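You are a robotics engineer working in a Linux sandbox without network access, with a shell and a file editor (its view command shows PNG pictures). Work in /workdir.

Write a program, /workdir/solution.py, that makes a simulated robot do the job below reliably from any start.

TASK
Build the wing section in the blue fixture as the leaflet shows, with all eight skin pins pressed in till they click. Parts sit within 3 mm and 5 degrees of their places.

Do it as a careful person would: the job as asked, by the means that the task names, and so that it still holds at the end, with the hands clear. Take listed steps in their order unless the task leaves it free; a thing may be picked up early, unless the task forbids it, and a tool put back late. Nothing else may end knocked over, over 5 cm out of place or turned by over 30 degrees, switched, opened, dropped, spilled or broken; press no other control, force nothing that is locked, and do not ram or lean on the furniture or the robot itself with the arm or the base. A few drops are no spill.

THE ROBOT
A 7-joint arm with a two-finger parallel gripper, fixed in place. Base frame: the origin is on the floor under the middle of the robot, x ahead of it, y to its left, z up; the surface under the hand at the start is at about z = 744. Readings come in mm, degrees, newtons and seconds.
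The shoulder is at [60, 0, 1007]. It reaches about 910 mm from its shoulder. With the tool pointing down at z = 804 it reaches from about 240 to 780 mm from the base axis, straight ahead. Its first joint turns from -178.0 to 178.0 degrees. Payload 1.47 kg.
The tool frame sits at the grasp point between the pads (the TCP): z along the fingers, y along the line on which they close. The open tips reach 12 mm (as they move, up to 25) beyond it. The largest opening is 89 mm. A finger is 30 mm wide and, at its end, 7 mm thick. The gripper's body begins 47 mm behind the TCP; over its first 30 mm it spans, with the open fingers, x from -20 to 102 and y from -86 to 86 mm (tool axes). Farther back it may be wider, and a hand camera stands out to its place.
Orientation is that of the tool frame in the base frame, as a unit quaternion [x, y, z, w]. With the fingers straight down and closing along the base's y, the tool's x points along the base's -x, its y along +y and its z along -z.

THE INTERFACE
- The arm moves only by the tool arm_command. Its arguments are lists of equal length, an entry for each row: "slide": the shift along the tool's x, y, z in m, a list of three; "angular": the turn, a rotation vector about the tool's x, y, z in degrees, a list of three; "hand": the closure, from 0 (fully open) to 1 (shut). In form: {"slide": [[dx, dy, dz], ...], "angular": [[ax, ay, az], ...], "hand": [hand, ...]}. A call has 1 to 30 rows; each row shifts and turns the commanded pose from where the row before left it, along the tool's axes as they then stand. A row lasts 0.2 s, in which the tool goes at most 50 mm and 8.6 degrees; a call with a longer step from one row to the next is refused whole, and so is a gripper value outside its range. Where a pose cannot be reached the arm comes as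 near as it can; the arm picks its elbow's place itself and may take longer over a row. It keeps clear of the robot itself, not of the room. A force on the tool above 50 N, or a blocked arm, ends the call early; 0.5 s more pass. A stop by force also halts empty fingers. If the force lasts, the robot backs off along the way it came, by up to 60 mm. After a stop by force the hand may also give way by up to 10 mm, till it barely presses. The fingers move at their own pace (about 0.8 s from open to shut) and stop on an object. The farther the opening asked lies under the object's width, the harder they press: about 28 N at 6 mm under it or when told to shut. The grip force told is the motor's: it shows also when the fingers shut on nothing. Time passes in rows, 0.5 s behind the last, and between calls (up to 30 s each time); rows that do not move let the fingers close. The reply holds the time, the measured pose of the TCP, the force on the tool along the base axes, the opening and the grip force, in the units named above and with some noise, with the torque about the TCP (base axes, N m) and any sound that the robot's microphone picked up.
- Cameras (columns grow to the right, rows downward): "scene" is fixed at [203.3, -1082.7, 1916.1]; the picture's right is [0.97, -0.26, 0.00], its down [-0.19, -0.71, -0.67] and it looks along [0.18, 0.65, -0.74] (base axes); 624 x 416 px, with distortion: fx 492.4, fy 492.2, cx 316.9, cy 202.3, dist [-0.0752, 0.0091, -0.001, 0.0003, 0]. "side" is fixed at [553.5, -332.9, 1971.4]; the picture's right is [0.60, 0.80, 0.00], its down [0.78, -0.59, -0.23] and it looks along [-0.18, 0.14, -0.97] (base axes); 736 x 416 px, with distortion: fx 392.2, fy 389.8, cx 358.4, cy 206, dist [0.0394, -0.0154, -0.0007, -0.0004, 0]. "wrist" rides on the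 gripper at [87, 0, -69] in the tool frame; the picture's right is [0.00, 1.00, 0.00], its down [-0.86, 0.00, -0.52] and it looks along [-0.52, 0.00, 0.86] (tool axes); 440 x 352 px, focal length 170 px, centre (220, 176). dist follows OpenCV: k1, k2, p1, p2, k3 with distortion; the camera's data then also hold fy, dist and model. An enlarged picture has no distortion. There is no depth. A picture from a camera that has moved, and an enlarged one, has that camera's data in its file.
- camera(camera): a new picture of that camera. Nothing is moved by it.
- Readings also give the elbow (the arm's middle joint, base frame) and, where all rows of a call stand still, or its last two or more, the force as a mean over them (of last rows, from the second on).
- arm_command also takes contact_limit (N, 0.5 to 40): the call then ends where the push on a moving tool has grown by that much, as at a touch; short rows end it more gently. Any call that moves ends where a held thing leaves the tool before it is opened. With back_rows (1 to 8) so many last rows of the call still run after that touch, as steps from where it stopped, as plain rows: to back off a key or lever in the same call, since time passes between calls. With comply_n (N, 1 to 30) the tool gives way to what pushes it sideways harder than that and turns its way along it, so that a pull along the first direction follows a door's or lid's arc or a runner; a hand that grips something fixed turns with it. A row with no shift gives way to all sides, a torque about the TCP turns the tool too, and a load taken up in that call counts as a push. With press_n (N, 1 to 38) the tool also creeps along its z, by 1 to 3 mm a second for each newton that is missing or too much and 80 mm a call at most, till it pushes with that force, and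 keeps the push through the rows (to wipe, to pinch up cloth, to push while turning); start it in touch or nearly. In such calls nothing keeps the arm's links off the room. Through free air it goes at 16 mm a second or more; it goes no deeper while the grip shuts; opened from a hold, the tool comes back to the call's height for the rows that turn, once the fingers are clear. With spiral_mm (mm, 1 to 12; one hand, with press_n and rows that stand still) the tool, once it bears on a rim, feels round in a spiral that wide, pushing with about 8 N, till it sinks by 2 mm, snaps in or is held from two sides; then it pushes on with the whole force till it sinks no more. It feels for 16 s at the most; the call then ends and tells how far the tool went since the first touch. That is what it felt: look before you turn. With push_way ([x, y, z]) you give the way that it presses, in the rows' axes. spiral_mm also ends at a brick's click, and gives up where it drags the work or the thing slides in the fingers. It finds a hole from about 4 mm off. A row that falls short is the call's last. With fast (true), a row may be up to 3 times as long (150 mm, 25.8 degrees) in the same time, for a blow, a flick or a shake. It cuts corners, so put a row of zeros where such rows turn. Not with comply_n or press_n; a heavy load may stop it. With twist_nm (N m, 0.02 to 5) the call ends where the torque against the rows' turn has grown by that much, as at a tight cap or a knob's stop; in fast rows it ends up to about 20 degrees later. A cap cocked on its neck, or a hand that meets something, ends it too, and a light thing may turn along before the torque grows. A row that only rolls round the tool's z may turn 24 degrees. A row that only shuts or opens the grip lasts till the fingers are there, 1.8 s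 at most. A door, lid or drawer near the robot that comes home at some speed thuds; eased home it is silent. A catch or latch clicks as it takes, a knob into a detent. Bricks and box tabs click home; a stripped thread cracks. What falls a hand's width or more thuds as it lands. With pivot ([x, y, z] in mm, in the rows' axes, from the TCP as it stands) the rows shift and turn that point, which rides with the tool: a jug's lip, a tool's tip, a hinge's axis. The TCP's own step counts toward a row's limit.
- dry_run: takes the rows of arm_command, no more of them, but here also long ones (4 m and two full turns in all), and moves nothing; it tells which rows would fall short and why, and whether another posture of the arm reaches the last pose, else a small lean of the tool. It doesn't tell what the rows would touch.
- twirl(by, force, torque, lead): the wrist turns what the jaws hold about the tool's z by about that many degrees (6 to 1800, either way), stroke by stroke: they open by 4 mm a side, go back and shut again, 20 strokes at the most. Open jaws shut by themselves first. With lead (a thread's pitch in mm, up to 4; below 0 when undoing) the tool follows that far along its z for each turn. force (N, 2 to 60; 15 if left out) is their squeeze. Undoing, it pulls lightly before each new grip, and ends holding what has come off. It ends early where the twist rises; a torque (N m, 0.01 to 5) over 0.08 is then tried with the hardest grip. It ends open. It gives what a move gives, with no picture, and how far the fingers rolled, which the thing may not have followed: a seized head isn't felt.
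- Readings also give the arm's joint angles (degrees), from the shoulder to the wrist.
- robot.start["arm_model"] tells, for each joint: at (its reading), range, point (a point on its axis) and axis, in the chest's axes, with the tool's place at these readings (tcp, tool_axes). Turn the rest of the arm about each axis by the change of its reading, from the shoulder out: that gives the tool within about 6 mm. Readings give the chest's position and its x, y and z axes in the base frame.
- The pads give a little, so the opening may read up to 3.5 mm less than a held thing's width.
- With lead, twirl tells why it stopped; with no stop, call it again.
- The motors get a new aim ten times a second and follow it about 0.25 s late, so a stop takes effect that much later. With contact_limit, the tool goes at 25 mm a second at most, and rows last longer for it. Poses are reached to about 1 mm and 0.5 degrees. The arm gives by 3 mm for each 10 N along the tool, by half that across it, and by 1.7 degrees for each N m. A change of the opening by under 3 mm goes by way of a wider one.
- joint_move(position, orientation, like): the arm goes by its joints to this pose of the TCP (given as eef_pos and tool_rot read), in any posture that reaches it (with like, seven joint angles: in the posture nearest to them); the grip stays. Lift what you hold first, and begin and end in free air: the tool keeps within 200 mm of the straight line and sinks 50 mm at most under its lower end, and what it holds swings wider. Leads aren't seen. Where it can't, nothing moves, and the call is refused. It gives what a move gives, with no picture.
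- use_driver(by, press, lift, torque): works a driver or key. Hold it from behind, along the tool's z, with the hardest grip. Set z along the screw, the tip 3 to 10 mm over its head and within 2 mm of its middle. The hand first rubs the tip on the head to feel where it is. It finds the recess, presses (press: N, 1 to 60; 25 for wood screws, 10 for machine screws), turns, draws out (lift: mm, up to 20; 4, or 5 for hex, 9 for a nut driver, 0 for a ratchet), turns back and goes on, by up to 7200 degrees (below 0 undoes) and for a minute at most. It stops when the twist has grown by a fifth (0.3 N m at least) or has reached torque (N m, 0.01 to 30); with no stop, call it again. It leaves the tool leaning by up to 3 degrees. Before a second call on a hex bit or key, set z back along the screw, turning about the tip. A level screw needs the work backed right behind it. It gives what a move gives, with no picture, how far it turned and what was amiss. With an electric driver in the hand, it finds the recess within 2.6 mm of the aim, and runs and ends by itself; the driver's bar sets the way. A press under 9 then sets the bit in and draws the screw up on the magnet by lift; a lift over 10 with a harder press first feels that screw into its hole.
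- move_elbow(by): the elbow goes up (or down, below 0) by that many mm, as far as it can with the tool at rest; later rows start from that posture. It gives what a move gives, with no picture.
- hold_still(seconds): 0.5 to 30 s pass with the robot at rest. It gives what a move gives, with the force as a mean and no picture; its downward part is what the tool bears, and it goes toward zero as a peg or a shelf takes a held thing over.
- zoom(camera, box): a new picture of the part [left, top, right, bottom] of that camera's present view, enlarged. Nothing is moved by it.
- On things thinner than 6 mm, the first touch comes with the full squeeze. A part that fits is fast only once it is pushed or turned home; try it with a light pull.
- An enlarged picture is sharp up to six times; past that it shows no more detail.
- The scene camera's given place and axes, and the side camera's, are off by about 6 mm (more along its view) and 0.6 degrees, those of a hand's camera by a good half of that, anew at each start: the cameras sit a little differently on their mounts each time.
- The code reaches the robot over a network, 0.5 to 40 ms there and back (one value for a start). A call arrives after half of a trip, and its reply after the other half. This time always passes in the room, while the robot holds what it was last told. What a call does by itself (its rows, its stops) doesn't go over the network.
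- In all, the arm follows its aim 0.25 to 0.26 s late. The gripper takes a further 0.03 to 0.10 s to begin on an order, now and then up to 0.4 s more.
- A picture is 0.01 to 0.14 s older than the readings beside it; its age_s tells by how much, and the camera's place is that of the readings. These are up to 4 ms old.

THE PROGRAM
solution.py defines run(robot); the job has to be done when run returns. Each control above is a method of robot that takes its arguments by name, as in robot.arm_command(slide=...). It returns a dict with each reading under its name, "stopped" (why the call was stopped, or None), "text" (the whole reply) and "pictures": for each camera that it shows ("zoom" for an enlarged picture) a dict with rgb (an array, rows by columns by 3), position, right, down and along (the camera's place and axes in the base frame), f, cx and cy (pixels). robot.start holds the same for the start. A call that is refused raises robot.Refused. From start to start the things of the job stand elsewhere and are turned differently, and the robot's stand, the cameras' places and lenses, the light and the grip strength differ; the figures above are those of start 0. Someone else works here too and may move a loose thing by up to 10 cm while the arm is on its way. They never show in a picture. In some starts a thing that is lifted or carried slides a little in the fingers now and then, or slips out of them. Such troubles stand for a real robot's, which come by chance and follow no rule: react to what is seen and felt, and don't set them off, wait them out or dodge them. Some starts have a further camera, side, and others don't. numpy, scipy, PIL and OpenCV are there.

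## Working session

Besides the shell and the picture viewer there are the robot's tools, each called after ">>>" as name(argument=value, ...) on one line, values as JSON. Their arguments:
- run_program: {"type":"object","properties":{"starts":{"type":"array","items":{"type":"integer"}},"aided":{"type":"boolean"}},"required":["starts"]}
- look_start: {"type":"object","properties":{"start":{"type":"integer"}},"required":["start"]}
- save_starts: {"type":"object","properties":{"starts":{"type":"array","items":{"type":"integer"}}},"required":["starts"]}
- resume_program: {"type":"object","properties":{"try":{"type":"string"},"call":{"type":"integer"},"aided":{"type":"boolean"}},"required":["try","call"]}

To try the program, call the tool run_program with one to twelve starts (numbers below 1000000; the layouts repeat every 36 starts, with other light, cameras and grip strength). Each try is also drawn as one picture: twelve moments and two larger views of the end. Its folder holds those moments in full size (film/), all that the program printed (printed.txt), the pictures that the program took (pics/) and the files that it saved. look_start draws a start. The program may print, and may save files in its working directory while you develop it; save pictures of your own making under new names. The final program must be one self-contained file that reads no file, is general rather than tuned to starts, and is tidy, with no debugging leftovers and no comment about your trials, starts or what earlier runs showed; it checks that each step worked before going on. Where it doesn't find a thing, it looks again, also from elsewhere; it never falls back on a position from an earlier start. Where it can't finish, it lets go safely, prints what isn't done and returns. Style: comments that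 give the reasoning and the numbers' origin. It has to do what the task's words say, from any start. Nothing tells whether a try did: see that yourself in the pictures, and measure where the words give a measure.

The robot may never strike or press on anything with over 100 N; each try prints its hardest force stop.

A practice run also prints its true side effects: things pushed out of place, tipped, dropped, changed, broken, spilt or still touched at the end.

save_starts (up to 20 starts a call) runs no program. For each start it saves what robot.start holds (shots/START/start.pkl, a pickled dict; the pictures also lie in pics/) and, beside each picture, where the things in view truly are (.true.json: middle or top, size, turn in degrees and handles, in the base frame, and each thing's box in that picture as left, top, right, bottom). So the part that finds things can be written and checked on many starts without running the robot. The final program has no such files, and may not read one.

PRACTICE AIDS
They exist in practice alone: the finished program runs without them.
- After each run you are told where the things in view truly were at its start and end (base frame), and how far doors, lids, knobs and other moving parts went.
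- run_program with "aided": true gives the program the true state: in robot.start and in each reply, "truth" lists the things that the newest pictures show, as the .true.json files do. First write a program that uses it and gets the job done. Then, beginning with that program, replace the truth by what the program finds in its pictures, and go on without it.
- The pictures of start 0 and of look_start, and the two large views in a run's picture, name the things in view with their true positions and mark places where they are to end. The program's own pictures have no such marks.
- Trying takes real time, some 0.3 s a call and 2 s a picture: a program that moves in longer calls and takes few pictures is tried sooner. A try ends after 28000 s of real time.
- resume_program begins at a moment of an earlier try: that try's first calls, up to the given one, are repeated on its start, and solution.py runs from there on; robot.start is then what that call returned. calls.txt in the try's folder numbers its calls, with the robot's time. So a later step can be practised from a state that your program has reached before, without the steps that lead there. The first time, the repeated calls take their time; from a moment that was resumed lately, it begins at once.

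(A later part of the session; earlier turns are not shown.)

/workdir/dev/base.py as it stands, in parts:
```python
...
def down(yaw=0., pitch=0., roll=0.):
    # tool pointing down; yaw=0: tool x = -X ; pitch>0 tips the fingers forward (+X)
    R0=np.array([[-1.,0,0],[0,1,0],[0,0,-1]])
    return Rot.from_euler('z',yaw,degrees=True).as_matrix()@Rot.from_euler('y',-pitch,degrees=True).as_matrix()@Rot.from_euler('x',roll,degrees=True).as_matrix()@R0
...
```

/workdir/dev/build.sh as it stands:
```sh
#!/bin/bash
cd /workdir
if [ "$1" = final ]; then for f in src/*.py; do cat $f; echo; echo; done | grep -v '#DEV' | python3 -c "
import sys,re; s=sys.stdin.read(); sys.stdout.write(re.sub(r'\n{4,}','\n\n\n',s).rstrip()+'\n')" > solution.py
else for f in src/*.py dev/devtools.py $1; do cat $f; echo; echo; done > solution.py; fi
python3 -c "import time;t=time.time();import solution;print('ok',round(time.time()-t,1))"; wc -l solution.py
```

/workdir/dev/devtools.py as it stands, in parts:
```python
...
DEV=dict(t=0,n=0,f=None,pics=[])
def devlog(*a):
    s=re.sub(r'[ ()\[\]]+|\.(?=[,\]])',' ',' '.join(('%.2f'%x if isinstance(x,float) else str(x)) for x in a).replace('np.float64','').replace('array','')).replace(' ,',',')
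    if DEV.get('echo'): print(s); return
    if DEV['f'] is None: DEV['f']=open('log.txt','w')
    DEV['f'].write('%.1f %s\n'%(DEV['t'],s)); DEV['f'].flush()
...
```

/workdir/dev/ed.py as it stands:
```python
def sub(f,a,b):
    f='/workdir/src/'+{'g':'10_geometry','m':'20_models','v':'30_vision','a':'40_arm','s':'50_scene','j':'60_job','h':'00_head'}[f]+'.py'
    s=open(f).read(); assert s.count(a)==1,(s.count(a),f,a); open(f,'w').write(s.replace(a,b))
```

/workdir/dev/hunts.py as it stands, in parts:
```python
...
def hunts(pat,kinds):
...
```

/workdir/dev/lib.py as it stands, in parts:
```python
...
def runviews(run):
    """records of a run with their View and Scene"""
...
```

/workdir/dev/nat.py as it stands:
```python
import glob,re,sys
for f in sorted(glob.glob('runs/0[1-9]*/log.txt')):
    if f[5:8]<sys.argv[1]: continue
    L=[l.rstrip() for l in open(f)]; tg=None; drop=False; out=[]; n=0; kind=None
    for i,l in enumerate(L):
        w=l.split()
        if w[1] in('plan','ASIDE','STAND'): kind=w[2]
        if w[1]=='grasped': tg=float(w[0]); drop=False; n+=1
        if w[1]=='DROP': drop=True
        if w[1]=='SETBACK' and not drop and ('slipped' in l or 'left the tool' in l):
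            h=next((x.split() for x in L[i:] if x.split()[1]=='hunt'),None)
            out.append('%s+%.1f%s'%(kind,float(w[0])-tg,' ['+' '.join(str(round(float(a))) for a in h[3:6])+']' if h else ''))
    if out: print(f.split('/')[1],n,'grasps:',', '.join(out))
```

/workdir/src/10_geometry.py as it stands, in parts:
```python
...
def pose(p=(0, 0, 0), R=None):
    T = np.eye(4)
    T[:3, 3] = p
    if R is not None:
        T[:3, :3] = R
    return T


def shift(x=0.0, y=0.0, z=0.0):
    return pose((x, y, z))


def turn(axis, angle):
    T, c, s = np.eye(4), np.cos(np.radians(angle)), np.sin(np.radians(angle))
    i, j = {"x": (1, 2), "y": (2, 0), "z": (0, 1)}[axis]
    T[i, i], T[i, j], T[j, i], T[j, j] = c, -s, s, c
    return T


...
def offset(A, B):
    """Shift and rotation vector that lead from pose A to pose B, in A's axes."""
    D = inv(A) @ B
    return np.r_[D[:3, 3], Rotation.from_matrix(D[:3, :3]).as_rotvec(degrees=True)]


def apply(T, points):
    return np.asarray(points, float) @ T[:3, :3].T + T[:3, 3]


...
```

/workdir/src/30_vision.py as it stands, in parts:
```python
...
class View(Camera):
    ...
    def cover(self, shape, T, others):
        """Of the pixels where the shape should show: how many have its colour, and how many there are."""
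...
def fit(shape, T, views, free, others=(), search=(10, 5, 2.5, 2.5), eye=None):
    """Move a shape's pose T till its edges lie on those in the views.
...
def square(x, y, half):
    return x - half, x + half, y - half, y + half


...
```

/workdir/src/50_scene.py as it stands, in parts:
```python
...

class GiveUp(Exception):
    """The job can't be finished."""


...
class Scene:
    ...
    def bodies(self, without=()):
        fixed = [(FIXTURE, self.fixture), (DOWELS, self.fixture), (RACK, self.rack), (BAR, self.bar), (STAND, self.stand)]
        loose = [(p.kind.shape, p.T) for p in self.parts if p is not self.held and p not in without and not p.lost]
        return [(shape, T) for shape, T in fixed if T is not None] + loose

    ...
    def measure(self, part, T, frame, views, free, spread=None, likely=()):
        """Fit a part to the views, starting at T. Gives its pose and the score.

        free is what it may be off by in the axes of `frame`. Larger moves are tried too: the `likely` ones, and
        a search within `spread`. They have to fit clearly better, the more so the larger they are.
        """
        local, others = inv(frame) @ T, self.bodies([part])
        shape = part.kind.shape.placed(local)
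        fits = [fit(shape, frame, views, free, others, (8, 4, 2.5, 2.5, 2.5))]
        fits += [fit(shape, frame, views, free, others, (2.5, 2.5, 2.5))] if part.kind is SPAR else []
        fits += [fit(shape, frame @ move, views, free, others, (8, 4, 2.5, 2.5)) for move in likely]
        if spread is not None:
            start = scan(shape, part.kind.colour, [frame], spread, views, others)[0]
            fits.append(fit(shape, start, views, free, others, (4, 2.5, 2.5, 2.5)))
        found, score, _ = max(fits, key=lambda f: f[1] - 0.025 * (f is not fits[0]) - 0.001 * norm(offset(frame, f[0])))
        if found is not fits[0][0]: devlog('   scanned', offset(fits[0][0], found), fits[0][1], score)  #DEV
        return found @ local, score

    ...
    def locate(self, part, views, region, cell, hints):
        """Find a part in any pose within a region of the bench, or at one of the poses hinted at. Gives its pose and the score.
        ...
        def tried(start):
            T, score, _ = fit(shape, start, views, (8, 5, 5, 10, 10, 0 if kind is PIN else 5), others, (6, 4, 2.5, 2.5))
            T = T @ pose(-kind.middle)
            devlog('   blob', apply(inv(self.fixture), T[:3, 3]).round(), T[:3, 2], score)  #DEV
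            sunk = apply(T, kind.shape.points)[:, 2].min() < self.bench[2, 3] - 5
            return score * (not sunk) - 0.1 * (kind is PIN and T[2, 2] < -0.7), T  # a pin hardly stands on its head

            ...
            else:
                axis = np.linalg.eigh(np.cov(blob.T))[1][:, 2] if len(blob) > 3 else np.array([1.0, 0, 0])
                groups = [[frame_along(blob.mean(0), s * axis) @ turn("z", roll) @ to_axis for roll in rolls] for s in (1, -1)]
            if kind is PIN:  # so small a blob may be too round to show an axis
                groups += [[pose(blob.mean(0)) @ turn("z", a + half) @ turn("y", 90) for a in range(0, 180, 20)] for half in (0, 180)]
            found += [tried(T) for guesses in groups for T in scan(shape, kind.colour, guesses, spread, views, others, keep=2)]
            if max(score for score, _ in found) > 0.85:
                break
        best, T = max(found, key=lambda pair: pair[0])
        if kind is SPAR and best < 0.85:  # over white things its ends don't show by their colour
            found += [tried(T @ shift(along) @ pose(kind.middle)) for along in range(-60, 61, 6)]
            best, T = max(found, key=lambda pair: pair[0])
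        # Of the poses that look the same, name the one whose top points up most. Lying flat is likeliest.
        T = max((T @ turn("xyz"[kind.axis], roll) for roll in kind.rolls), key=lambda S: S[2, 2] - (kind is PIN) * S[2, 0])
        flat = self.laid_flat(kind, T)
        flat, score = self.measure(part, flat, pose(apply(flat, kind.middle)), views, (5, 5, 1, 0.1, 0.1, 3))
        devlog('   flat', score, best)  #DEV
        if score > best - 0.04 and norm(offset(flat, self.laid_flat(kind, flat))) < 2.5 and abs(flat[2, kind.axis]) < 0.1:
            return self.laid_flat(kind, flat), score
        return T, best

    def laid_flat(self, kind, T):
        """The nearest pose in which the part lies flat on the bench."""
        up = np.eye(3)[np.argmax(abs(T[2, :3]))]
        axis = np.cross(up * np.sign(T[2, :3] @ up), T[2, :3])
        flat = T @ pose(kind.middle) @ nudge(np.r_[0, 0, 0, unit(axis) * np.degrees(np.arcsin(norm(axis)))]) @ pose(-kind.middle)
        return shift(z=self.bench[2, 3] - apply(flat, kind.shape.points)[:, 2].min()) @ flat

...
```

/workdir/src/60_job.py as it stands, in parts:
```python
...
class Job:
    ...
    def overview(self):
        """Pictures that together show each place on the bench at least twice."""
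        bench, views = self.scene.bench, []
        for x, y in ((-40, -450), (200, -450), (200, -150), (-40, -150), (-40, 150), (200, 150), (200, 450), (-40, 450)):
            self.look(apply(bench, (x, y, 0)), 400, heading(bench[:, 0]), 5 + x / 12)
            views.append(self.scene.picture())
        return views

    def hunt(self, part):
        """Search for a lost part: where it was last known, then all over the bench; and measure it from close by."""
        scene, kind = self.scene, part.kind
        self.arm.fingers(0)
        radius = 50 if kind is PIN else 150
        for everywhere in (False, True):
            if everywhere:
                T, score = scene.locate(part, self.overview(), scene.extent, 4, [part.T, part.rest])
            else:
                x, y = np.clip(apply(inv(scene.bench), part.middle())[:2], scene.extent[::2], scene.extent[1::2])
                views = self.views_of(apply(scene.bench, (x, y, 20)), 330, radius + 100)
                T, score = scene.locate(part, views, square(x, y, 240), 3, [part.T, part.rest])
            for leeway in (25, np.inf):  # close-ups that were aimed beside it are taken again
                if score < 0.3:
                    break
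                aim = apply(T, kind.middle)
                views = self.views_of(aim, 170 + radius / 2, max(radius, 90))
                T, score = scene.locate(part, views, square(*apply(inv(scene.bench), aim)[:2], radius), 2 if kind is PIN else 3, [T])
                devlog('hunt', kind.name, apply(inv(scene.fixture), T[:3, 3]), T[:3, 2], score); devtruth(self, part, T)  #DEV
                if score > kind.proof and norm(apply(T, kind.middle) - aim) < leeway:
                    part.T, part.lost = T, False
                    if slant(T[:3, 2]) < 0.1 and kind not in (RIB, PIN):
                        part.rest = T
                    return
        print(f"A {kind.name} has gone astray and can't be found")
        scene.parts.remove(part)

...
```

```bash
cd /workdir; cat dev/u7.py dev/hunts.py dev/last.py dev/mc.py; python3 dev/nat.py 010 2>&1 | tail -30
```

```text
exec(open('dev/hunts.py').read().rsplit('if __name__',1)[0])
def plot(sc,extra=(),region=(-210,330,-560,560),s=1.2):
    g=from_above(sc.bench,*region,1/s); near,paint=g.render([(BENCH,sc.bench)]+sc.bodies()+list(extra)); z=g.T[2,3]-1/np.maximum(near.astype(float),1e-9)-sc.bench[2,3]
    C=np.array([(200,170,130),(40,60,200),(110,170,60),(210,170,50),(230,100,30),(200,30,30),(240,240,240),(120,120,120),(170,170,190),(20,20,20),(0,0,0)])
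    im=(C[paint]*(0.7+0.3*np.clip(z/60,0,1))[...,None]).astype(np.uint8); return np.ascontiguousarray(np.rot90(im))
def lostjob(pat,tt,kind):
  for run,t,sc,part,close,far,p,z,score,tr in hunts(pat,[kind]):
    if abs(t-tt)>1: continue
    r=50 if kind=='pin' else 150; m=p+z*15; DEV['echo']=False; DEV['f']=open('/dev/null','w')
    part.T,s=sc.locate(part,close,(m[0]-r,m[0]+r,m[1]-r,m[1]+r),3,[part.T]); part.lost=False; DEV['echo']=True
    job=Job(FakeRobot(0)); sc.arm=job.arm; job.scene=sc; part.rest=shift(z=100)@part.T
    return job,sc,part,close
if __name__=='__main__':
    ims=[]
    for pat,tt in (('013_start48',350.4),('013_start49',571.1)):
        job,sc,part,close=lostjob(pat,tt,'spar'); print(pat,sc.fixture[:3,3],[(g.grip.T[:3,3].round(),g.opening) for g in job.grasps([part],SPAR.handles)])
        ims+=[plot(sc,s=.7),close[1].rgb.astype(np.uint8)]; sim(job,SPAR)
    show(ims,2)
exec(open('dev/t5.py').read().split("if __name__")[0])
CEN={'rib':(11.3,0,25),'spar':(0,0,18),'stringer':(0,0,0),'skin':(0,0,14.5),'pin':(0,0,11.5)}
def hunts(pat,kinds):
    for f in sorted(glob.glob(f'runs/{pat}*/log.txt')):
        run=f.split('/')[1]; L=[l.split() for l in open(f)]; R=None; n=0
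        for i,l in enumerate(L[:-1]):
            if l[1]=='hunt' and l[2] in kinds and n<5:
                n+=1; R=R or runviews(run); t=float(l[0]); k=max(j for j in range(len(R)) if R[j]['t']<=t+.06)
                sc=rscene(R[k]); sc.extent=(-202,380,-612,582); x0,x1,y0,y1=sc.extent; far=2000
                sc.beyond=Shape([(None, box(*sides, -1, 0)) for sides in ((-far, x0 + 8, -far, far), (x1 - 8, far, -far, far),(-far, far, -far, y0 + 8), (-far, far, y1 - 8, far))])
                p=np.array(l[3:6],float); z=np.array(l[6:9],float); tr=L[i+1][2:] if L[i+1][1]=='truth-est' else None
                # the lost part: the one that changes in the next record
                nxt=R[min(k+1,len(R)-1)]['parts']; ch=[j for j,(a,b) in enumerate(zip(R[k]['parts'],nxt)) if a[0]==l[2] and not np.allclose(a[1],b[1])]
                if not ch: ch=[max((j for j,a in enumerate(R[k]['parts']) if a[0]==l[2] and not a[2]),key=lambda j:R[k]['parts'][j][1][2,3])]
                part=sc.parts[ch[0]]; part.lost=True; sc.held=None
                yield run,t,sc,part,[rview(r) for r in R[k-3:k+1]],[rview(r) for r in R[k-7:k-3]],p,z,float(l[9]),tr
if __name__=='__main__':
    ims=[]
    for run,t,sc,part,close,far,p,z,score,tr in hunts(sys.argv[1],sys.argv[2].split(',')):
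        DEV['echo']=len(sys.argv)>3; DEV['f']=open('/dev/null','w'); kind=part.kind; r=50 if kind is PIN else 150
        m=p+z*(18 if kind is SPAR else 12); t0=time.time()
        T,s=sc.locate(part,close,(m[0]-r,m[0]+r,m[1]-r,m[1]+r),2 if kind is PIN else 3,[part.T])
        print(run,t,kind.name,'old',p.round(),z.round(1),score,'truth',tr and ' '.join(tr),'| new',apply(inv(sc.fixture),T[:3,3]).round(),T[:3,2].round(2),round(s,2),'%.1fs'%(time.time()-t0),flush=True)
exec(open('dev/t5.py').read().split("if __name__")[0])
ims=[]
for a in sys.argv[1:]:
    run,t=(a.split(':')+[None])[:2]
    if t is None: t=[l.split()[0] for l in open(f'runs/{run}/log.txt') if l.split()[1]=='hunt'][-1]
    R=runviews(run); k=max(j for j in range(len(R)) if R[j]['t']<=float(t)+.06)
    for r in (R[k-3],R[k-1]):
        im=np.ascontiguousarray(rview(r).rgb.astype(np.uint8)); cv2.putText(im,run[-3:],(2,16),0,.6,(255,0,255),2); ims.append(im)
show(ims,4)
exec(open('dev/u7.py').read().rsplit('if __name__',1)[0])
from multiprocessing import Pool
import io,contextlib
kind=KINDS[sys.argv[1]]; N=int(sys.argv[2]); S0=int(sys.argv[3]) if len(sys.argv)>3 else 0
RUNS=[f.split('/')[1] for f in sorted(glob.glob('runs/01[2345]*/log.txt')) if 'start41' not in f]
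def setup(seed):
    rng=np.random.default_rng(seed); run=RUNS[rng.integers(len(RUNS))]; job,sc=rjob(run,12); R=runviews(run)
    k=next(i for i,r in enumerate(R) if len(r['parts'])==18); job,sc=rjob(run,k); sc.held=None
    n=rng.integers(len(kind.seats))
    for K in STEPS[:STEPS.index(kind)+1]:
        P=[p for p in sc.parts if p.kind is K]
        for p,seat in list(zip(P,K.seats))[:n if K is kind else 99]: p.T=p.rest=p.seat=sc.fixture@seat
    part=[p for p in sc.parts if p.kind is kind and p.seat is None][0]; seat=job.open_seats(kind)[0]
    rel=sc.relief(sc.bench,700,[part]); a,b=apply(part.T,kind.middle),apply(seat,kind.middle)
    for _ in range(3000):
        s=rng.uniform(0,1)**1.5; c=a+s*(b-a)+np.r_[rng.normal(0,45 if kind is PIN else 25,2),0]
        base={PIN:turn('y',90),SPAR:turn('x',rng.choice([0,90,-90,90,-90])),RIB:turn('x',rng.choice([90,-90]))}.get(kind,np.eye(4))
        yaw=rng.uniform(0,360) if kind is PIN else heading(part.T[:,0])+s*90*rng.choice([-1,1])+rng.normal(0,15)
        T=pose(c)@turn('z',yaw)@base@pose(-kind.middle); pts=kind.shape.points
        T=shift(z=-rel.room(apply(T,pts),0))@T; P=apply(T,pts); low=P[P[:,2]<P[:,2].min()+.6]
        sup=np.array([rel.room(q[None],0)<1.2 for q in low[::2]]); Q=low[::2][sup]
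        if len(Q)<3: continue
        m=apply(T,kind.middle)
        if kind is PIN:
            if sup.mean()<.7: continue
        elif cv2.pointPolygonTest(cv2.convexHull(Q[:,:2].astype(np.float32)),tuple(map(float,m[:2])),True)<2: continue
        if kind is PIN and rng.random()<.6:
            way=T[:3,1]*rng.choice([-1,1]); T0=T
            for i in range(int(rng.uniform(30,200))):
                U=pose(way)@T; r=rel.room(apply(U,pts),0)
                if r<-.5: break
                if r>1.5: U=shift(z=-r)@U
                T=U
        if not sc.on_bench(apply(T,pts),0): continue
        if kind is PIN and rel.room(apply(T,pts),0)>-.6 and np.mean([rel.room(q[None],0)<1.2 for q in apply(T,[(5.95,0,z) for z in range(2,26,2)])])<.7: continue
        break
    part.T=T; part.rest=shift(z=200)@T; return run,job,sc,part,n
def one(seed):
    run,job,sc,part,n=setup(seed); T0=part.T; steps=[]; t=time.time(); ok=False
    for _ in range(14):
        try: g=job.choose(kind,job.open_seats(kind)[0])
        except GiveUp: break
        p=g.part; p.T=g.outcome if g.purpose=='aside' else g.goal; p.tried.append(g.grip.cost)
        if p is part: steps.append('drag' if g.grip.drag else g.purpose)
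        if g.purpose=='seat': p.seat=g.goal
        if g.purpose!='aside' or slant(p.T[:3,2])<1 and kind not in (RIB,PIN): p.rest=p.T
        if part.seat is not None: ok=True; break
    im=None
    if not ok:
        c=apply(inv(sc.bench),part.middle()); r=90 if kind is PIN else 170; im=plot(sc,region=(c[0]-r,c[0]+r,c[1]-r,c[1]+r),s=130/r); im=np.ascontiguousarray(im[:255,:255]); cv2.putText(im,str(seed),(2,14),0,.5,(255,255,0))
    return seed,run,ok,steps,apply(inv(sc.fixture),apply(T0,kind.middle)).round(),round(norm(apply(T0,kind.middle)[:2])),time.time()-t,im
if __name__=='__main__':
    cv2.setNumThreads(1); R=Pool(2).map(one,range(S0,S0+N),1)
    from collections import Counter
    print(Counter(' '.join(r[3]) if r[2] else 'FAIL' for r in R),'time',np.percentile([r[6] for r in R],[50,90,100]).round())
    for r in R:
        if not r[2]: print(r[0],r[1],r[3],r[4],'radius',r[5])
    ims=[r[7] for r in R if r[7] is not None][:15]
    if ims: show(ims,5)
011_start17 5 grasps: rib+2.6 [1 300 13]
012_start41 90 grasps: rib+1.5 [-8 307 12], rib+3.7 [-1 292 13]
012_start44 9 grasps: rib+39.9 [6 0 6]
013_start48 9 grasps: rib+5.1 [21 -25 16]
013_start49 13 grasps: rib+5.6 [-20 24 15], rib+2.5 [-9 265 -4], rib+4.0 [-5 265 -4]
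013_start55 14 grasps: rib+2.6 [21 95 9], rib+4.3 [29 72 15], spar+2.9 [118 -115 14], spar+2.9 [60 -168 24]
013_start80 13 grasps: rib+3.8 [-8 295 13], spar+4.2 [320 -410 -12]
014_start108 20 grasps: stringer+3.0 [-50 382 -6], pin+7.3 [157 -227 -6]
014_start112 11 grasps: rib+5.7 [26 15 15]
015_start144 12 grasps: spar+2.9 [18 -217 -12]
015_start146 13 grasps: spar+5.1 [-28 124 41]
016_start152 9 grasps: rib+3.3 [-7 333 -4]
016_start157 10 grasps: rib+3.3 [-5 299 -3], spar+3.6 [3 366 -5]
016_start158 5 grasps: rib+3.1 [-5 192 21]
```

```bash
cd /workdir; cat > /tmp/e1.py <<'EOF'
exec(open('dev/ed.py').read())
sub('s','''        best, T = max(found, key=lambda pair: pair[0])
        if kind is SPAR and best < 0.85:  # over white things its ends don't show by their colour
            found += [tried(T @ shift(along) @ pose(kind.middle)) for along in range(-60, 61, 6)]
            best, T = max(found, key=lambda pair: pair[0])
        # Of the poses that look the same, name the one whose top points up most. Lying flat is likeliest.
        T = max((T @ turn("xyz"[kind.axis], roll) for roll in kind.rolls), key=lambda S: S[2, 2] - (kind is PIN) * S[2, 0])
        flat = self.laid_flat(kind, T)
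        flat, score = self.measure(part, flat, pose(apply(flat, kind.middle)), views, (5, 5, 1, 0.1, 0.1, 3))
        devlog('   flat', score, best)  #DEV
        if score > best - 0.04 and norm(offset(flat, self.laid_flat(kind, flat))) < 2.5 and abs(flat[2, kind.axis]) < 0.1:
            return self.laid_flat(kind, flat), score
        return T, best
''','''        score, T = best_of(found)
        if kind is SPAR and score < 0.85:  # over white things its ends don't show by their colour
            score, T = best_of(found + [tried(T @ shift(along) @ pose(kind.middle)) for along in range(-60, 61, 6)])
        found = [(score, T)]
        if kind is SPAR:  # only its narrow slots tell up from down
            found.append(tried(T @ shift(z=kind.top) @ turn("x", 180) @ pose(kind.middle)))
        return best_of(self.settled(part, score, T, views) for score, T in found)

    def settled(self, part, score, T, views):
        """Of the poses that look like T, the one whose top points up most; flat on the bench if that fits about as well."""
        kind = part.kind
        T = max((T @ turn("xyz"[kind.axis], roll) for roll in kind.rolls), key=lambda S: S[2, 2] - (kind is PIN) * S[2, 0])
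        flat = self.laid_flat(kind, T)
        flat, flat_score = self.measure(part, flat, pose(apply(flat, kind.middle)), views, (5, 5, 1, 0.1, 0.1, 3))
        devlog('   flat', flat_score, score, T[:3, 2])  #DEV
        if flat_score > score - 0.04 and norm(offset(flat, self.laid_flat(kind, flat))) < 2.5 and abs(flat[2, kind.axis]) < 0.1:
            return flat_score, self.laid_flat(kind, flat)
        return score, T
''')
sub('s','Gives its pose and the score.\n\n        The long axis','Gives the score and its pose.\n\n        The long axis')
sub('s','''class GiveUp(Exception):''','''def best_of(scored):
    return max(scored, key=lambda pair: pair[0])


class GiveUp(Exception):''')
sub('j','T, score = scene.locate(part, self.overview()','score, T = scene.locate(part, self.overview()')
sub('j','T, score = scene.locate(part, views, square(x, y, 240)','score, T = scene.locate(part, views, square(x, y, 240)')
sub('j','T, score = scene.locate(part, views, square(*apply','score, T = scene.locate(part, views, square(*apply')
EOF
python3 /tmp/e1.py; sed -i 's/T,s=sc.locate/s,T=sc.locate/' dev/hunts.py; sed -i 's/part.T,s=sc.locate/s,part.T=sc.locate/' dev/u7.py; grep -n "locate" dev/*.py | cut -c1-120; dev/build.sh; export OMP_NUM_THREADS=1 OPENBLAS_NUM_THREADS=1; (python3 dev/hunts.py 016_start15[2-6] spar > /tmp/h1.txt &  python3 dev/hunts.py "016_start1[56][7890123]" spar > /tmp/h2.txt; wait); cat /tmp/h1.txt /tmp/h2.txt | sort -u | cut -c5-200
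```

```text
dev/hunts.py:22:        s,T=sc.locate(part,close,(m[0]-r,m[0]+r,m[1]-r,m[1]+r),2 if kind is PIN else 3,[part.T])
dev/u2.py:8:    T,s=sc.locate(part,close,(m[0]-r,m[0]+r,m[1]-r,m[1]+r),2)
dev/u3.py:7:    T,s=sc.locate(part,close,(m[0]-r,m[0]+r,m[1]-r,m[1]+r),2)
dev/u7.py:10:    s,part.T=sc.locate(part,close,(m[0]-r,m[0]+r,m[1]-r,m[1]+r),3,[part.T]); part.lost=False; DEV['echo']=T
ok 1.8
1854 solution.py
start152 300.2 spar old [  50. -183.   -5.] [-0.1 -1.  -0. ] 0.84 truth -0.39 0.26 0.59 -6.00 90 | new [  50. -183.   -5.] [-0.11 -0.99  0.  ] 0.84 22.9s
start152 300.2 spar old [  50. -183.   -5.] [-0.1 -1.  -0. ] 0.84 truth -0.39 0.26 0.59 -6.00 90 | new [  50. -183.   -5.] [-0.11 -0.99  0.  ] 0.84 23.0s
start152 392.9 spar old [  2. 373.  24.] [-0. -0. -1.] 0.74 truth -0.3 -0.07 -0.31 -2.00 0 | new [  1. 373. -12.] [ 0. -0.  1.] 0.86 12.2s
start152 392.9 spar old [  2. 373.  24.] [-0. -0. -1.] 0.74 truth -0.3 -0.07 -0.31 -2.00 0 | new [  1. 373. -12.] [ 0. -0.  1.] 0.86 13.1s
start153 255.0 spar old [ 169. -204.   -5.] [-0.7  0.7 -0. ] 0.84 truth -0.82 -1.98 -0.19 47.00 90 | new [ 169. -204.   -5.] [-0.73  0.68 -0.  ] 0.84 20.2s
start153 255.0 spar old [ 169. -204.   -5.] [-0.7  0.7 -0. ] 0.84 truth -0.82 -1.98 -0.19 47.00 90 | new [ 169. -204.   -5.] [-0.73  0.68 -0.  ] 0.84 22.1s
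start153 336.6 spar old [  1. 370. -12.] [ 0. -0.  1.] 0.87 truth -0.16 0.24 0.03 -180.00 0 | new [  1. 370. -12.] [0. 0. 1.] 0.87 16.5s
start153 336.6 spar old [  1. 370. -12.] [ 0. -0.  1.] 0.87 truth -0.16 0.24 0.03 -180.00 0 | new [  1. 370. -12.] [0. 0. 1.] 0.87 17.1s
start154 243.5 spar old [   5. -203.   -5.] [ 0.1 -1.  -0. ] 0.87 truth 0.54 -0.26 0.35 3.00 90 | new [   5. -203.   -5.] [ 0.06 -1.    0.  ] 0.87 8.2s
start154 325.6 spar old [  0. 372.  24.] [ 0.  0. -1.] 0.74 truth 0.16 -0.3 -0.31 0.00 0 | new [  0. 372. -12.] [ 0. -0.  1.] 0.87 10.8s
start155 242.8 spar old [ 56. -28.  51.] [0. 0. 1.] 0.81 truth -0.08 0.61 -0.91 -37.00 0 | new [ 56. -28.  51.] [0.01 0.01 1.  ] 0.8 21.1s
start156 261.5 spar old [ 101. -172.   24.] [-0.  0. -1.] 0.83 truth -0.52 0.01 -0.22 65.00 180 | new [ 101. -172.   24.] [-0.  0. -1.] 0.83 18.1s
start156 358.1 spar old [ 101. -172.   24.] [ 0.  0. -1.] 0.85 truth 0.61 0.06 -0.22 65.00 180 | new [ 101. -172.   24.] [ 0.  0. -1.] 0.85 24.3s
start157 366.6 spar old [-17. -45.  58.] [ 1.  -0.3 -0. ] 0.83 truth 0.18 0.68 -0.24 74.00 90 | new [-17. -45.  58.] [ 0.96 -0.28 -0.02] 0.83 22.3s
start157 449.5 spar old [ -0. 372.  -6.] [-0.  -0.6  0.8] 0.9 truth -0.3 0.57 -1.32 0.00 41 | new [ -0. 372.  -6.] [-0.   -0.65  0.76] 0.9 8.3s
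start157 525.0 spar old [  3. 366.  -5.] [0. 1. 0.] 0.71 truth 0.53 0.18 0.47 -2.00 90 | new [ -1. 372.  -2.] [0.01 0.47 0.88] 0.63 17.8s
start157 606.2 spar old [  3. 366.  -5.] [0. 1. 0.] 0.69 truth 0.16 0.18 0.28 -2.00 90 | new [  5. 402.  -5.] [-0.04 -1.    0.  ] 0.77 18.0s
start157 683.8 spar old [  3. 366.  -5.] [0. 1. 0.] 0.71 truth 0.14 0.18 0.18 -2.00 90 | new [  5. 402.  -5.] [-0.04 -1.   -0.  ] 0.78 19.0s
start160 246.4 spar old [ -50. -252.   -3.] [-0.1 -1.   0.1] 0.85 truth 0.32 -0.31 0.15 -3.00 86 | new [ -50. -252.   -3.] [-0.06 -1.    0.06] 0.86 8.2s
start160 315.6 spar old [  0. 371. -12.] [0. 0. 1.] 0.84 truth 0.36 0.31 1.14 0.00 0 | new [  0. 371. -12.] [-0. -0.  1.] 0.84 12.8s
start161 256.1 spar old [  17. -242.   12.] [-0.6  0.6 -0.5] 0.79 truth 0.26 -0.46 -0.89 43.00 61 | new [  18. -211.   -6.] [ 0.59 -0.64  0.48] 0.86 23.7s
start161 331.2 spar old [   0. -244.   -5.] [ 0.6 -0.8 -0. ] 0.66 truth -0.66 -1.91 -3.52 43.00 84 | new [  18. -211.   -6.] [ 0.59 -0.64  0.49] 0.85 23.1s
start161 363.6 spar old [   0. -244.   -5.] [ 0.6 -0.8  0. ] 0.65 truth -0.59 -1.91 -4.02 43.00 84 | new [   0. -240.   -4.] [ 0.68 -0.73  0.09] 0.88 23.0s
start162 258.8 spar old [  17. -196.   -5.] [ 0.4 -0.9 -0. ] 0.85 truth 0.33 0.46 -0.49 20.00 90 | new [  17. -196.   -5.] [ 0.35 -0.94  0.  ] 0.85 22.4s
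start162 354.5 spar old [ -1. 369. -12.] [ 0. -0.  1.] 0.84 truth 0.13 -0.47 0.51 1.00 0 | new [ -1. 369. -12.] [-0. -0.  1.] 0.84 12.8s
start163 234.1 spar old [  35. -215.   -5.] [-0.2 -1.   0. ] 0.89 truth 0.03 0.57 -0.56 -9.00 90 | new [  35. -215.   -5.] [-0.16 -0.99  0.  ] 0.89 7.5s
start163 300.2 spar old [  0. 374.   6.] [ 0.  -0.9  0.4] 0.86 truth -0.03 0.39 -0.17 0.00 68 | new [  0. 374.   6.] [ 0.   -0.93  0.38] 0.86 7.7s
start163 358.0 spar old [  1. 387.   7.] [-0.  -0.9 -0.3] 0.86 truth 0.5 0.75 -0.19 -1.00 110 | new [  0. 353.  -5.] [0.01 0.95 0.33] 0.77 15.2s
```

```bash
cd /workdir; export OMP_NUM_THREADS=1 OPENBLAS_NUM_THREADS=1; (python3 dev/hunts.py 016_start163 spar v > /tmp/h1.txt &  python3 dev/hunts.py 016_start157 spar v > /tmp/h2.txt; wait); tail -n 32 /tmp/h1.txt | cut -c1-120; grep -n "start157" /tmp/h2.txt | cut -c1-30;  awk '/start157 449/{f=1} f{print} /start157 525/{exit}' /tmp/h2.txt | cut -c1-100
```

```text
 flat 0.57 0.73 -0. 0.93 -0.37 
016_start163 300.2 spar old [  0. 374.   6.] [ 0.  -0.9  0.4] 0.86 truth -0.03 0.39 -0.17 0.00 68 | new [  0. 374.   6.]
 blob 1. 379. 1  -0.02 -0.92 0.4 0.59
 blob 1. 381. 8  -0.02 -0.88 0.48 0.60
 blob 1. 381. 8  -0.02 -0.88 0.48 0.60
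 blob 8. 352. 32  0.01 0.76 -0.65 0.55
 blob 1. 374. 27  -0.02 0.03 -1. 0.55
 blob 55. 380. 8  -0.02 -0.88 0.47 0.52
 blob 51. 383. 7  -0.02 -0.99 0.12 0.55
 blob 49. 381. 7  -0.02 -0.95 0.31 0.52
 blob 47. 381. 8  -0.02 -0.91 0.42 0.52
 blob 38. 380. 8  -0.01 -0.88 0.48 0.52
 blob 31. 381. 8  -0.01 -0.88 0.48 0.52
 blob 26. 380. 8  -0.01 -0.85 0.52 0.51
 blob 17. 381. 8  -0.01 -0.88 0.48 0.54
 blob 7. 381. 8  -0.02 -0.89 0.46 0.58
 blob 2. 384. 7  -0.02 -1. 0.04 0.65
 blob 1. 386. 7  -0.02 -0.99 -0.14 0.69
 blob -1. 384. 7  -0.02 -0.99 0.11 0.64
 blob -11. 381. 8  -0.01 -0.88 0.48 0.54
 blob -18. 381. 8  -0.01 -0.85 0.53 0.52
 blob -26. 381. 8  -0.01 -0.88 0.48 0.53
 blob -28. 382. 8  -0.01 -0.88 0.48 0.53
 blob -33. 380. 9  -0.01 -0.77 0.64 0.51
 blob -46. 385. 7  -0.02 -1. 0.1 0.55
 blob -47. 385. 7  -0.02 -0.99 0.11 0.54
 blob -49. 382. 8  -0.01 -0.88 0.48 0.52
 blob -63. 382. 8  -0.01 -0.85 0.52 0.46
 blob 0. 353. -5  0.01 0.95 0.33 0.77
 flat 0.62 0.69 -0.02 -0.99 -0.14 
 flat 0.59 0.77 0.01 0.95 0.33 
016_start163 358.0 spar old [  1. 387.   7.] [-0.  -0.9 -0.3] 0.86 truth 0.5 0.75 -0.19 -1.00 110 | new [  0. 353.  -5.]
38:016_start157 366.6 spar old
48:016_start157 449.5 spar old
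82:016_start157 525.0 spar old
116:016_start157 606.2 spar ol
150:016_start157 683.8 spar ol
016_start157 449.5 spar old [ -0. 372.  -6.] [-0.  -0.6  0.8] 0.9 truth -0.3 0.57 -1.32 0.00 41 | ne
 blob -1. 366. 88  0.03 -0.47 0.88 0.27
 blob 7. 398. 5  -0.04 -0.98 0.18 0.54
 blob 16. 391. 16  -0.03 -0.7 0.71 0.46
 blob 11. 388. 30  -0.01 -0.47 -0.88 0.60
 blob 6. 367. 25  0.11 0.79 -0.61 0.50
 blob -96. 362. 117  0.77 0.18 -0.61 0.44
 blob -96. 358. 99  0.8 -0.53 0.28 0.10
 blob -47. 386. 139  -0.94 0.35 -0.04 0.14
 blob -91. 369. 123  0.78 0.16 -0.61 0.29
 blob -49. 391. 29  -0.01 -0.47 -0.88 0.54
 blob -43. 390. 29  -0.02 -0.47 -0.88 0.54
 blob -38. 390. 29  -0.01 -0.47 -0.88 0.55
 blob -32. 390. 29  -0.01 -0.47 -0.88 0.56
 blob -25. 390. 29  -0.01 -0.47 -0.88 0.58
 blob -18. 390. 29  -0.01 -0.47 -0.88 0.59
 blob -16. 389. 29  -0.01 -0.47 -0.88 0.59
 blob -5. 389. 29  -0.02 -0.47 -0.88 0.61
 blob -0. 389. 30  -0.01 -0.47 -0.88 0.61
 blob 5. 389. 30  -0.01 -0.47 -0.88 0.61
 blob 11. 388. 30  -0.01 -0.47 -0.88 0.60
 blob 14. 388. 30  -0.01 -0.47 -0.88 0.59
 blob 25. 388. 30  -0.01 -0.47 -0.88 0.57
 blob 29. 388. 30  -0.01 -0.47 -0.88 0.56
 blob 34. 388. 30  -0.02 -0.47 -0.88 0.56
 blob 38. 388. 30  -0.02 -0.47 -0.88 0.56
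 blob 47. 387. 30  -0.01 -0.47 -0.88 0.56
 blob 53. 387. 30  -0.01 -0.47 -0.88 0.55
 blob 59. 387. 30  -0.02 -0.47 -0.88 0.55
 blob 64. 387. 30  -0.01 -0.47 -0.88 0.53
 blob 71. 386. 30  -0.01 -0.47 -0.88 0.53
 blob -1. 372. -2  0.01 0.47 0.88 0.63
 flat 0.50 0.61 -0.01 -0.47 -0.88 
 flat 0.51 0.63 0.01 0.47 0.88 
016_start157 525.0 spar old [  3. 366.  -5.] [0. 1. 0.] 0.71 truth 0.53 0.18 0.47 -2.00 90 | new [ -
```

```bash
cd /workdir; cat > /tmp/e1.py <<'EOF'
exec(open('dev/ed.py').read())
sub('s','''        score, T = best_of(found)
        if kind is SPAR and score < 0.85:  # over white things its ends don't show by their colour
            score, T = best_of(found + [tried(T @ shift(along) @ pose(kind.middle)) for along in range(-60, 61, 6)])
        found = [(score, T)]
        if kind is SPAR:  # only its narrow slots tell up from down
            found.append(tried(T @ shift(z=kind.top) @ turn("x", 180) @ pose(kind.middle)))
        return best_of(self.settled(part, score, T, views) for score, T in found)
''','''        if kind is not SPAR:
            return self.settled(part, *best_of(found), views)

        def rolled(angle):
            return shift(z=18) @ turn("x", angle) @ shift(z=-18)

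        # Next to white things a spar's outline doesn't show by its colour, and only its narrow slots tell up from down.
        for moves in (map(shift, range(-60, 61, 6)), map(rolled, range(20, 360, 20))):
            score, T = best_of(found)
            found += [tried(T @ move @ pose(kind.middle)) for move in moves if score < 0.85]
        score, T = best_of(found)
        return best_of([self.settled(part, score, T, views), self.settled(part, *tried(T @ rolled(180) @ pose(kind.middle)), views)])
''')
EOF
python3 /tmp/e1.py; dev/build.sh; export OMP_NUM_THREADS=1 OPENBLAS_NUM_THREADS=1; (python3 dev/hunts.py "016_start157" spar > /tmp/h1.txt &  python3 dev/hunts.py "016_start16[13]" spar > /tmp/h2.txt; wait); cat /tmp/h1.txt /tmp/h2.txt | sort -u | cut -c5-200
```

```text
ok 1.8
1859 solution.py
start157 366.6 spar old [-17. -45.  58.] [ 1.  -0.3 -0. ] 0.83 truth 0.18 0.68 -0.24 74.00 90 | new [-17. -45.  58.] [ 0.96 -0.28 -0.02] 0.83 26.6s
start157 449.5 spar old [ -0. 372.  -6.] [-0.  -0.6  0.8] 0.9 truth -0.3 0.57 -1.32 0.00 41 | new [ -0. 372.  -6.] [-0.   -0.65  0.76] 0.9 7.3s
start157 525.0 spar old [  3. 366.  -5.] [0. 1. 0.] 0.71 truth 0.53 0.18 0.47 -2.00 90 | new [  4. 402.  -5.] [-0.04 -1.   -0.  ] 0.77 22.1s
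start157 606.2 spar old [  3. 366.  -5.] [0. 1. 0.] 0.69 truth 0.16 0.18 0.28 -2.00 90 | new [  5. 402.  -5.] [-0.04 -1.    0.  ] 0.77 19.5s
start157 683.8 spar old [  3. 366.  -5.] [0. 1. 0.] 0.71 truth 0.14 0.18 0.18 -2.00 90 | new [  5. 402.  -5.] [-0.04 -1.   -0.  ] 0.78 21.1s
start161 256.1 spar old [  17. -242.   12.] [-0.6  0.6 -0.5] 0.79 truth 0.26 -0.46 -0.89 43.00 61 | new [  18. -211.   -6.] [ 0.59 -0.64  0.48] 0.86 22.1s
start161 331.2 spar old [   0. -244.   -5.] [ 0.6 -0.8 -0. ] 0.66 truth -0.66 -1.91 -3.52 43.00 84 | new [  18. -211.   -6.] [ 0.59 -0.64  0.49] 0.85 24.9s
start161 363.6 spar old [   0. -244.   -5.] [ 0.6 -0.8  0. ] 0.65 truth -0.59 -1.91 -4.02 43.00 84 | new [   0. -240.   -4.] [ 0.68 -0.73  0.09] 0.88 21.4s
start163 234.1 spar old [  35. -215.   -5.] [-0.2 -1.   0. ] 0.89 truth 0.03 0.57 -0.56 -9.00 90 | new [  35. -215.   -5.] [-0.16 -0.99  0.  ] 0.89 7.7s
start163 300.2 spar old [  0. 374.   6.] [ 0.  -0.9  0.4] 0.86 truth -0.03 0.39 -0.17 0.00 68 | new [  0. 374.   6.] [ 0.   -0.93  0.38] 0.86 7.2s
start163 358.0 spar old [  1. 387.   7.] [-0.  -0.9 -0.3] 0.86 truth 0.5 0.75 -0.19 -1.00 110 | new [  1. 387.   7.] [-0.01 -0.95 -0.33] 0.86 15.9s
```

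```bash
cd /workdir; cat > dev/nb.py <<'EOF'
exec(open('dev/hunts.py').read().rsplit('if __name__',1)[0])
for run,t,sc,part,close,far,p,z,score,tr in hunts(sys.argv[1],['spar','rib','stringer']):
    DEV['echo']=False; DEV['f']=open('/dev/null','w'); kind=part.kind; m=p+z*15
    R=runviews(run); k=max(j for j in range(len(R)) if R[j]['t']<=t+.06); nxt=R[min(k+1,len(R)-1)]['parts']
    if len(nxt)==len(sc.parts): part.T=nxt[sc.parts.index(part)][1]; part.lost=False
    out=[]
    for q in sc.parts:
        if q is part or q.seat is not None or q.kind in (PIN,): continue
        d=norm(apply(q.T,q.kind.shape.points[::8])[:,None]-apply(part.T,kind.shape.points[::8]),axis=2).min()
        if d>70: continue
        T,s,_=fit(q.kind.shape,q.T,close,(1,1,.3,.3,.3,.5),sc.bodies([q]),(2.5,2.5)); c=sum(v.cover(q.kind.shape,T,sc.bodies([q])) for v in close)
        out.append('%s d%d %.2f n%dk'%(q.kind.name,d,s,c[1]/1000))
    if out: print(run[4:],t,kind.name,'|',', '.join(out),flush=True)
EOF
export OMP_NUM_THREADS=1 OPENBLAS_NUM_THREADS=1; (python3 dev/nb.py 016 > /tmp/h1.txt 2>&1 &  python3 dev/nb.py "01[345]" > /tmp/h2.txt 2>&1; wait); cat /tmp/h1.txt /tmp/h2.txt | cut -c1-170
```

```text
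start152 199.7 rib | stringer d38 0.85 n12k
start152 300.2 spar | skin d22 0.91 n185k
start152 392.9 spar | stringer d2 0.47 n10k
start153 255.0 spar | skin d3 0.90 n69k, spar d12 0.91 n7k
start153 336.6 spar | stringer d2 0.93 n27k
start154 243.5 spar | skin d30 0.92 n158k, spar d16 0.91 n9k
start154 325.6 spar | stringer d26 0.92 n26k
start155 242.8 spar | spar d39 0.81 n10k
start156 261.5 spar | spar d2 0.89 n12k
start157 190.2 rib | rib d27 0.76 n26k, stringer d69 0.76 n23k
start157 449.5 spar | stringer d30 0.91 n17k, stringer d5 0.23 n15k
start157 525.0 spar | stringer d8 0.41 n19k, stringer d2 0.03 n2k
start157 606.2 spar | stringer d8 0.40 n18k, stringer d2 0.03 n2k
start158 86.1 rib | rib d34 0.85 n29k, rib d68 0.86 n31k
start158 162.0 rib | rib d68 0.86 n33k
start160 246.4 spar | skin d6 0.95 n169k, spar d53 0.90 n20k
start160 315.6 spar | stringer d7 0.90 n23k, stringer d69 0.85 n23k
start161 256.1 spar | skin d25 0.76 n182k, spar d1 0.53 n21k
start161 331.2 spar | skin d25 0.77 n185k, spar d1 0.54 n20k
start161 363.6 spar | skin d25 0.80 n218k, spar d1 0.54 n22k
start162 258.8 spar | skin d12 0.90 n154k, spar d5 0.82 n16k
start162 354.5 spar | stringer d9 0.87 n26k
start163 234.1 spar | skin d23 0.89 n176k, spar d17 0.89 n23k
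start163 300.2 spar | stringer d5 0.83 n9k
start163 358.0 spar | stringer d4 0.02 n5k, stringer d65 0.98 n26k
start48 350.4 spar | spar d9 0.82 n18k
start49 88.4 rib | rib d2 0.84 n24k, rib d36 0.86 n25k
start49 221.0 rib | rib d31 0.85 n25k, rib d65 0.85 n28k
start49 299.6 rib | rib d27 0.86 n25k, rib d61 0.85 n25k
start49 417.6 rib | rib d61 0.84 n21k, stringer d37 0.91 n22k, stringer d67 0.89 n15k
start50 97.3 rib | rib d52 0.88 n27k
start50 290.0 spar | skin d36 0.92 n150k, spar d29 0.87 n14k
start51 91.1 rib | rib d28 0.86 n23k, rib d62 0.85 n25k
start51 285.4 spar | skin d58 0.90 n144k, spar d25 0.85 n15k
start52 114.8 rib | rib d7 0.90 n22k, rib d41 0.88 n25k
start53 118.0 rib | rib d69 0.88 n32k
start55 396.7 spar | spar d4 0.86 n10k
start55 451.0 spar | spar d1 0.89 n10k
start72 286.4 spar | skin d63 0.80 n16k, spar d20 0.85 n20k
start77 282.5 spar | spar d66 0.85 n14k
start77 336.3 spar | skin d24 0.94 n151k, spar d23 0.83 n18k
start80 112.7 rib | rib d24 0.89 n24k, rib d57 0.89 n26k
start80 162.6 rib | rib d33 0.86 n24k, rib d67 0.87 n26k
start80 264.3 rib | rib d6 0.87 n21k, rib d22 0.90 n25k
start80 321.0 rib | rib d26 0.89 n25k, stringer d43 0.92 n5k, stringer d25 0.93 n20k
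start80 487.2 spar | skin d53 0.90 n162k
start83 281.2 spar | skin d61 0.85 n33k, spar d6 0.89 n14k
start83 392.6 stringer | stringer d34 0.90 n15k
start108 233.2 spar | skin d61 0.82 n16k, spar d26 0.85 n21k
start110 229.8 spar | spar d4 0.28 n2k
start110 307.0 spar | skin d26 0.95 n192k
start110 388.9 stringer | stringer d57 0.89 n19k
start111 233.8 spar | skin d68 0.86 n126k, spar d7 0.83 n18k
start112 241.1 rib | rib d64 0.84 n26k
start112 283.5 rib | rib d64 0.84 n27k
start112 427.6 spar | skin d44 0.90 n140k, spar d8 0.85 n23k
start112 478.1 spar | skin d23 0.93 n169k, spar d27 0.87 n27k
start113 227.3 spar | skin d24 0.91 n174k, spar d10 0.86 n22k
start114 234.9 spar | skin d10 0.91 n169k, spar d69 0.78 n0k
start114 287.1 spar | skin d27 0.88 n140k
start115 235.4 spar | skin d25 0.93 n125k, spar d25 0.88 n17k
start121 226.1 spar | spar d2 0.90 n12k
start122 227.9 spar | skin d36 0.91 n152k, spar d30 0.88 n15k
start122 340.1 stringer | stringer d32 0.87 n22k
start123 232.0 spar | skin d38 0.91 n137k, spar d9 0.85 n15k
start144 229.1 spar | skin d56 0.82 n3k, spar d28 0.86 n24k
start144 293.2 spar | spar d32 0.86 n4k
start145 243.0 spar | skin d20 0.86 n18k, spar d40 0.87 n10k
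start146 229.0 spar | skin d1 0.95 n210k, spar d30 0.74 n19k
start146 299.9 spar | skin d3 0.96 n210k
start147 233.0 spar | spar d8 0.88 n20k
start147 354.6 spar | skin d67 0.90 n115k
start148 235.4 spar | skin d12 0.92 n149k, spar d18 0.80 n25k
start149 238.0 spar | spar d56 0.88 n14k
start149 306.5 spar | skin d3 0.95 n68k, spar d40 0.91 n15k
start149 367.4 spar | skin d4 0.95 n184k, spar d39 0.89 n18k
start149 428.7 spar | skin d4 0.93 n167k, spar d39 0.89 n17k
start149 491.2 spar | skin d3 0.92 n181k, spar d45 0.88 n18k
start150 232.3 spar | skin d41 0.92 n147k
start151 231.7 spar | skin d24 0.90 n125k, spar d7 0.81 n18k
```

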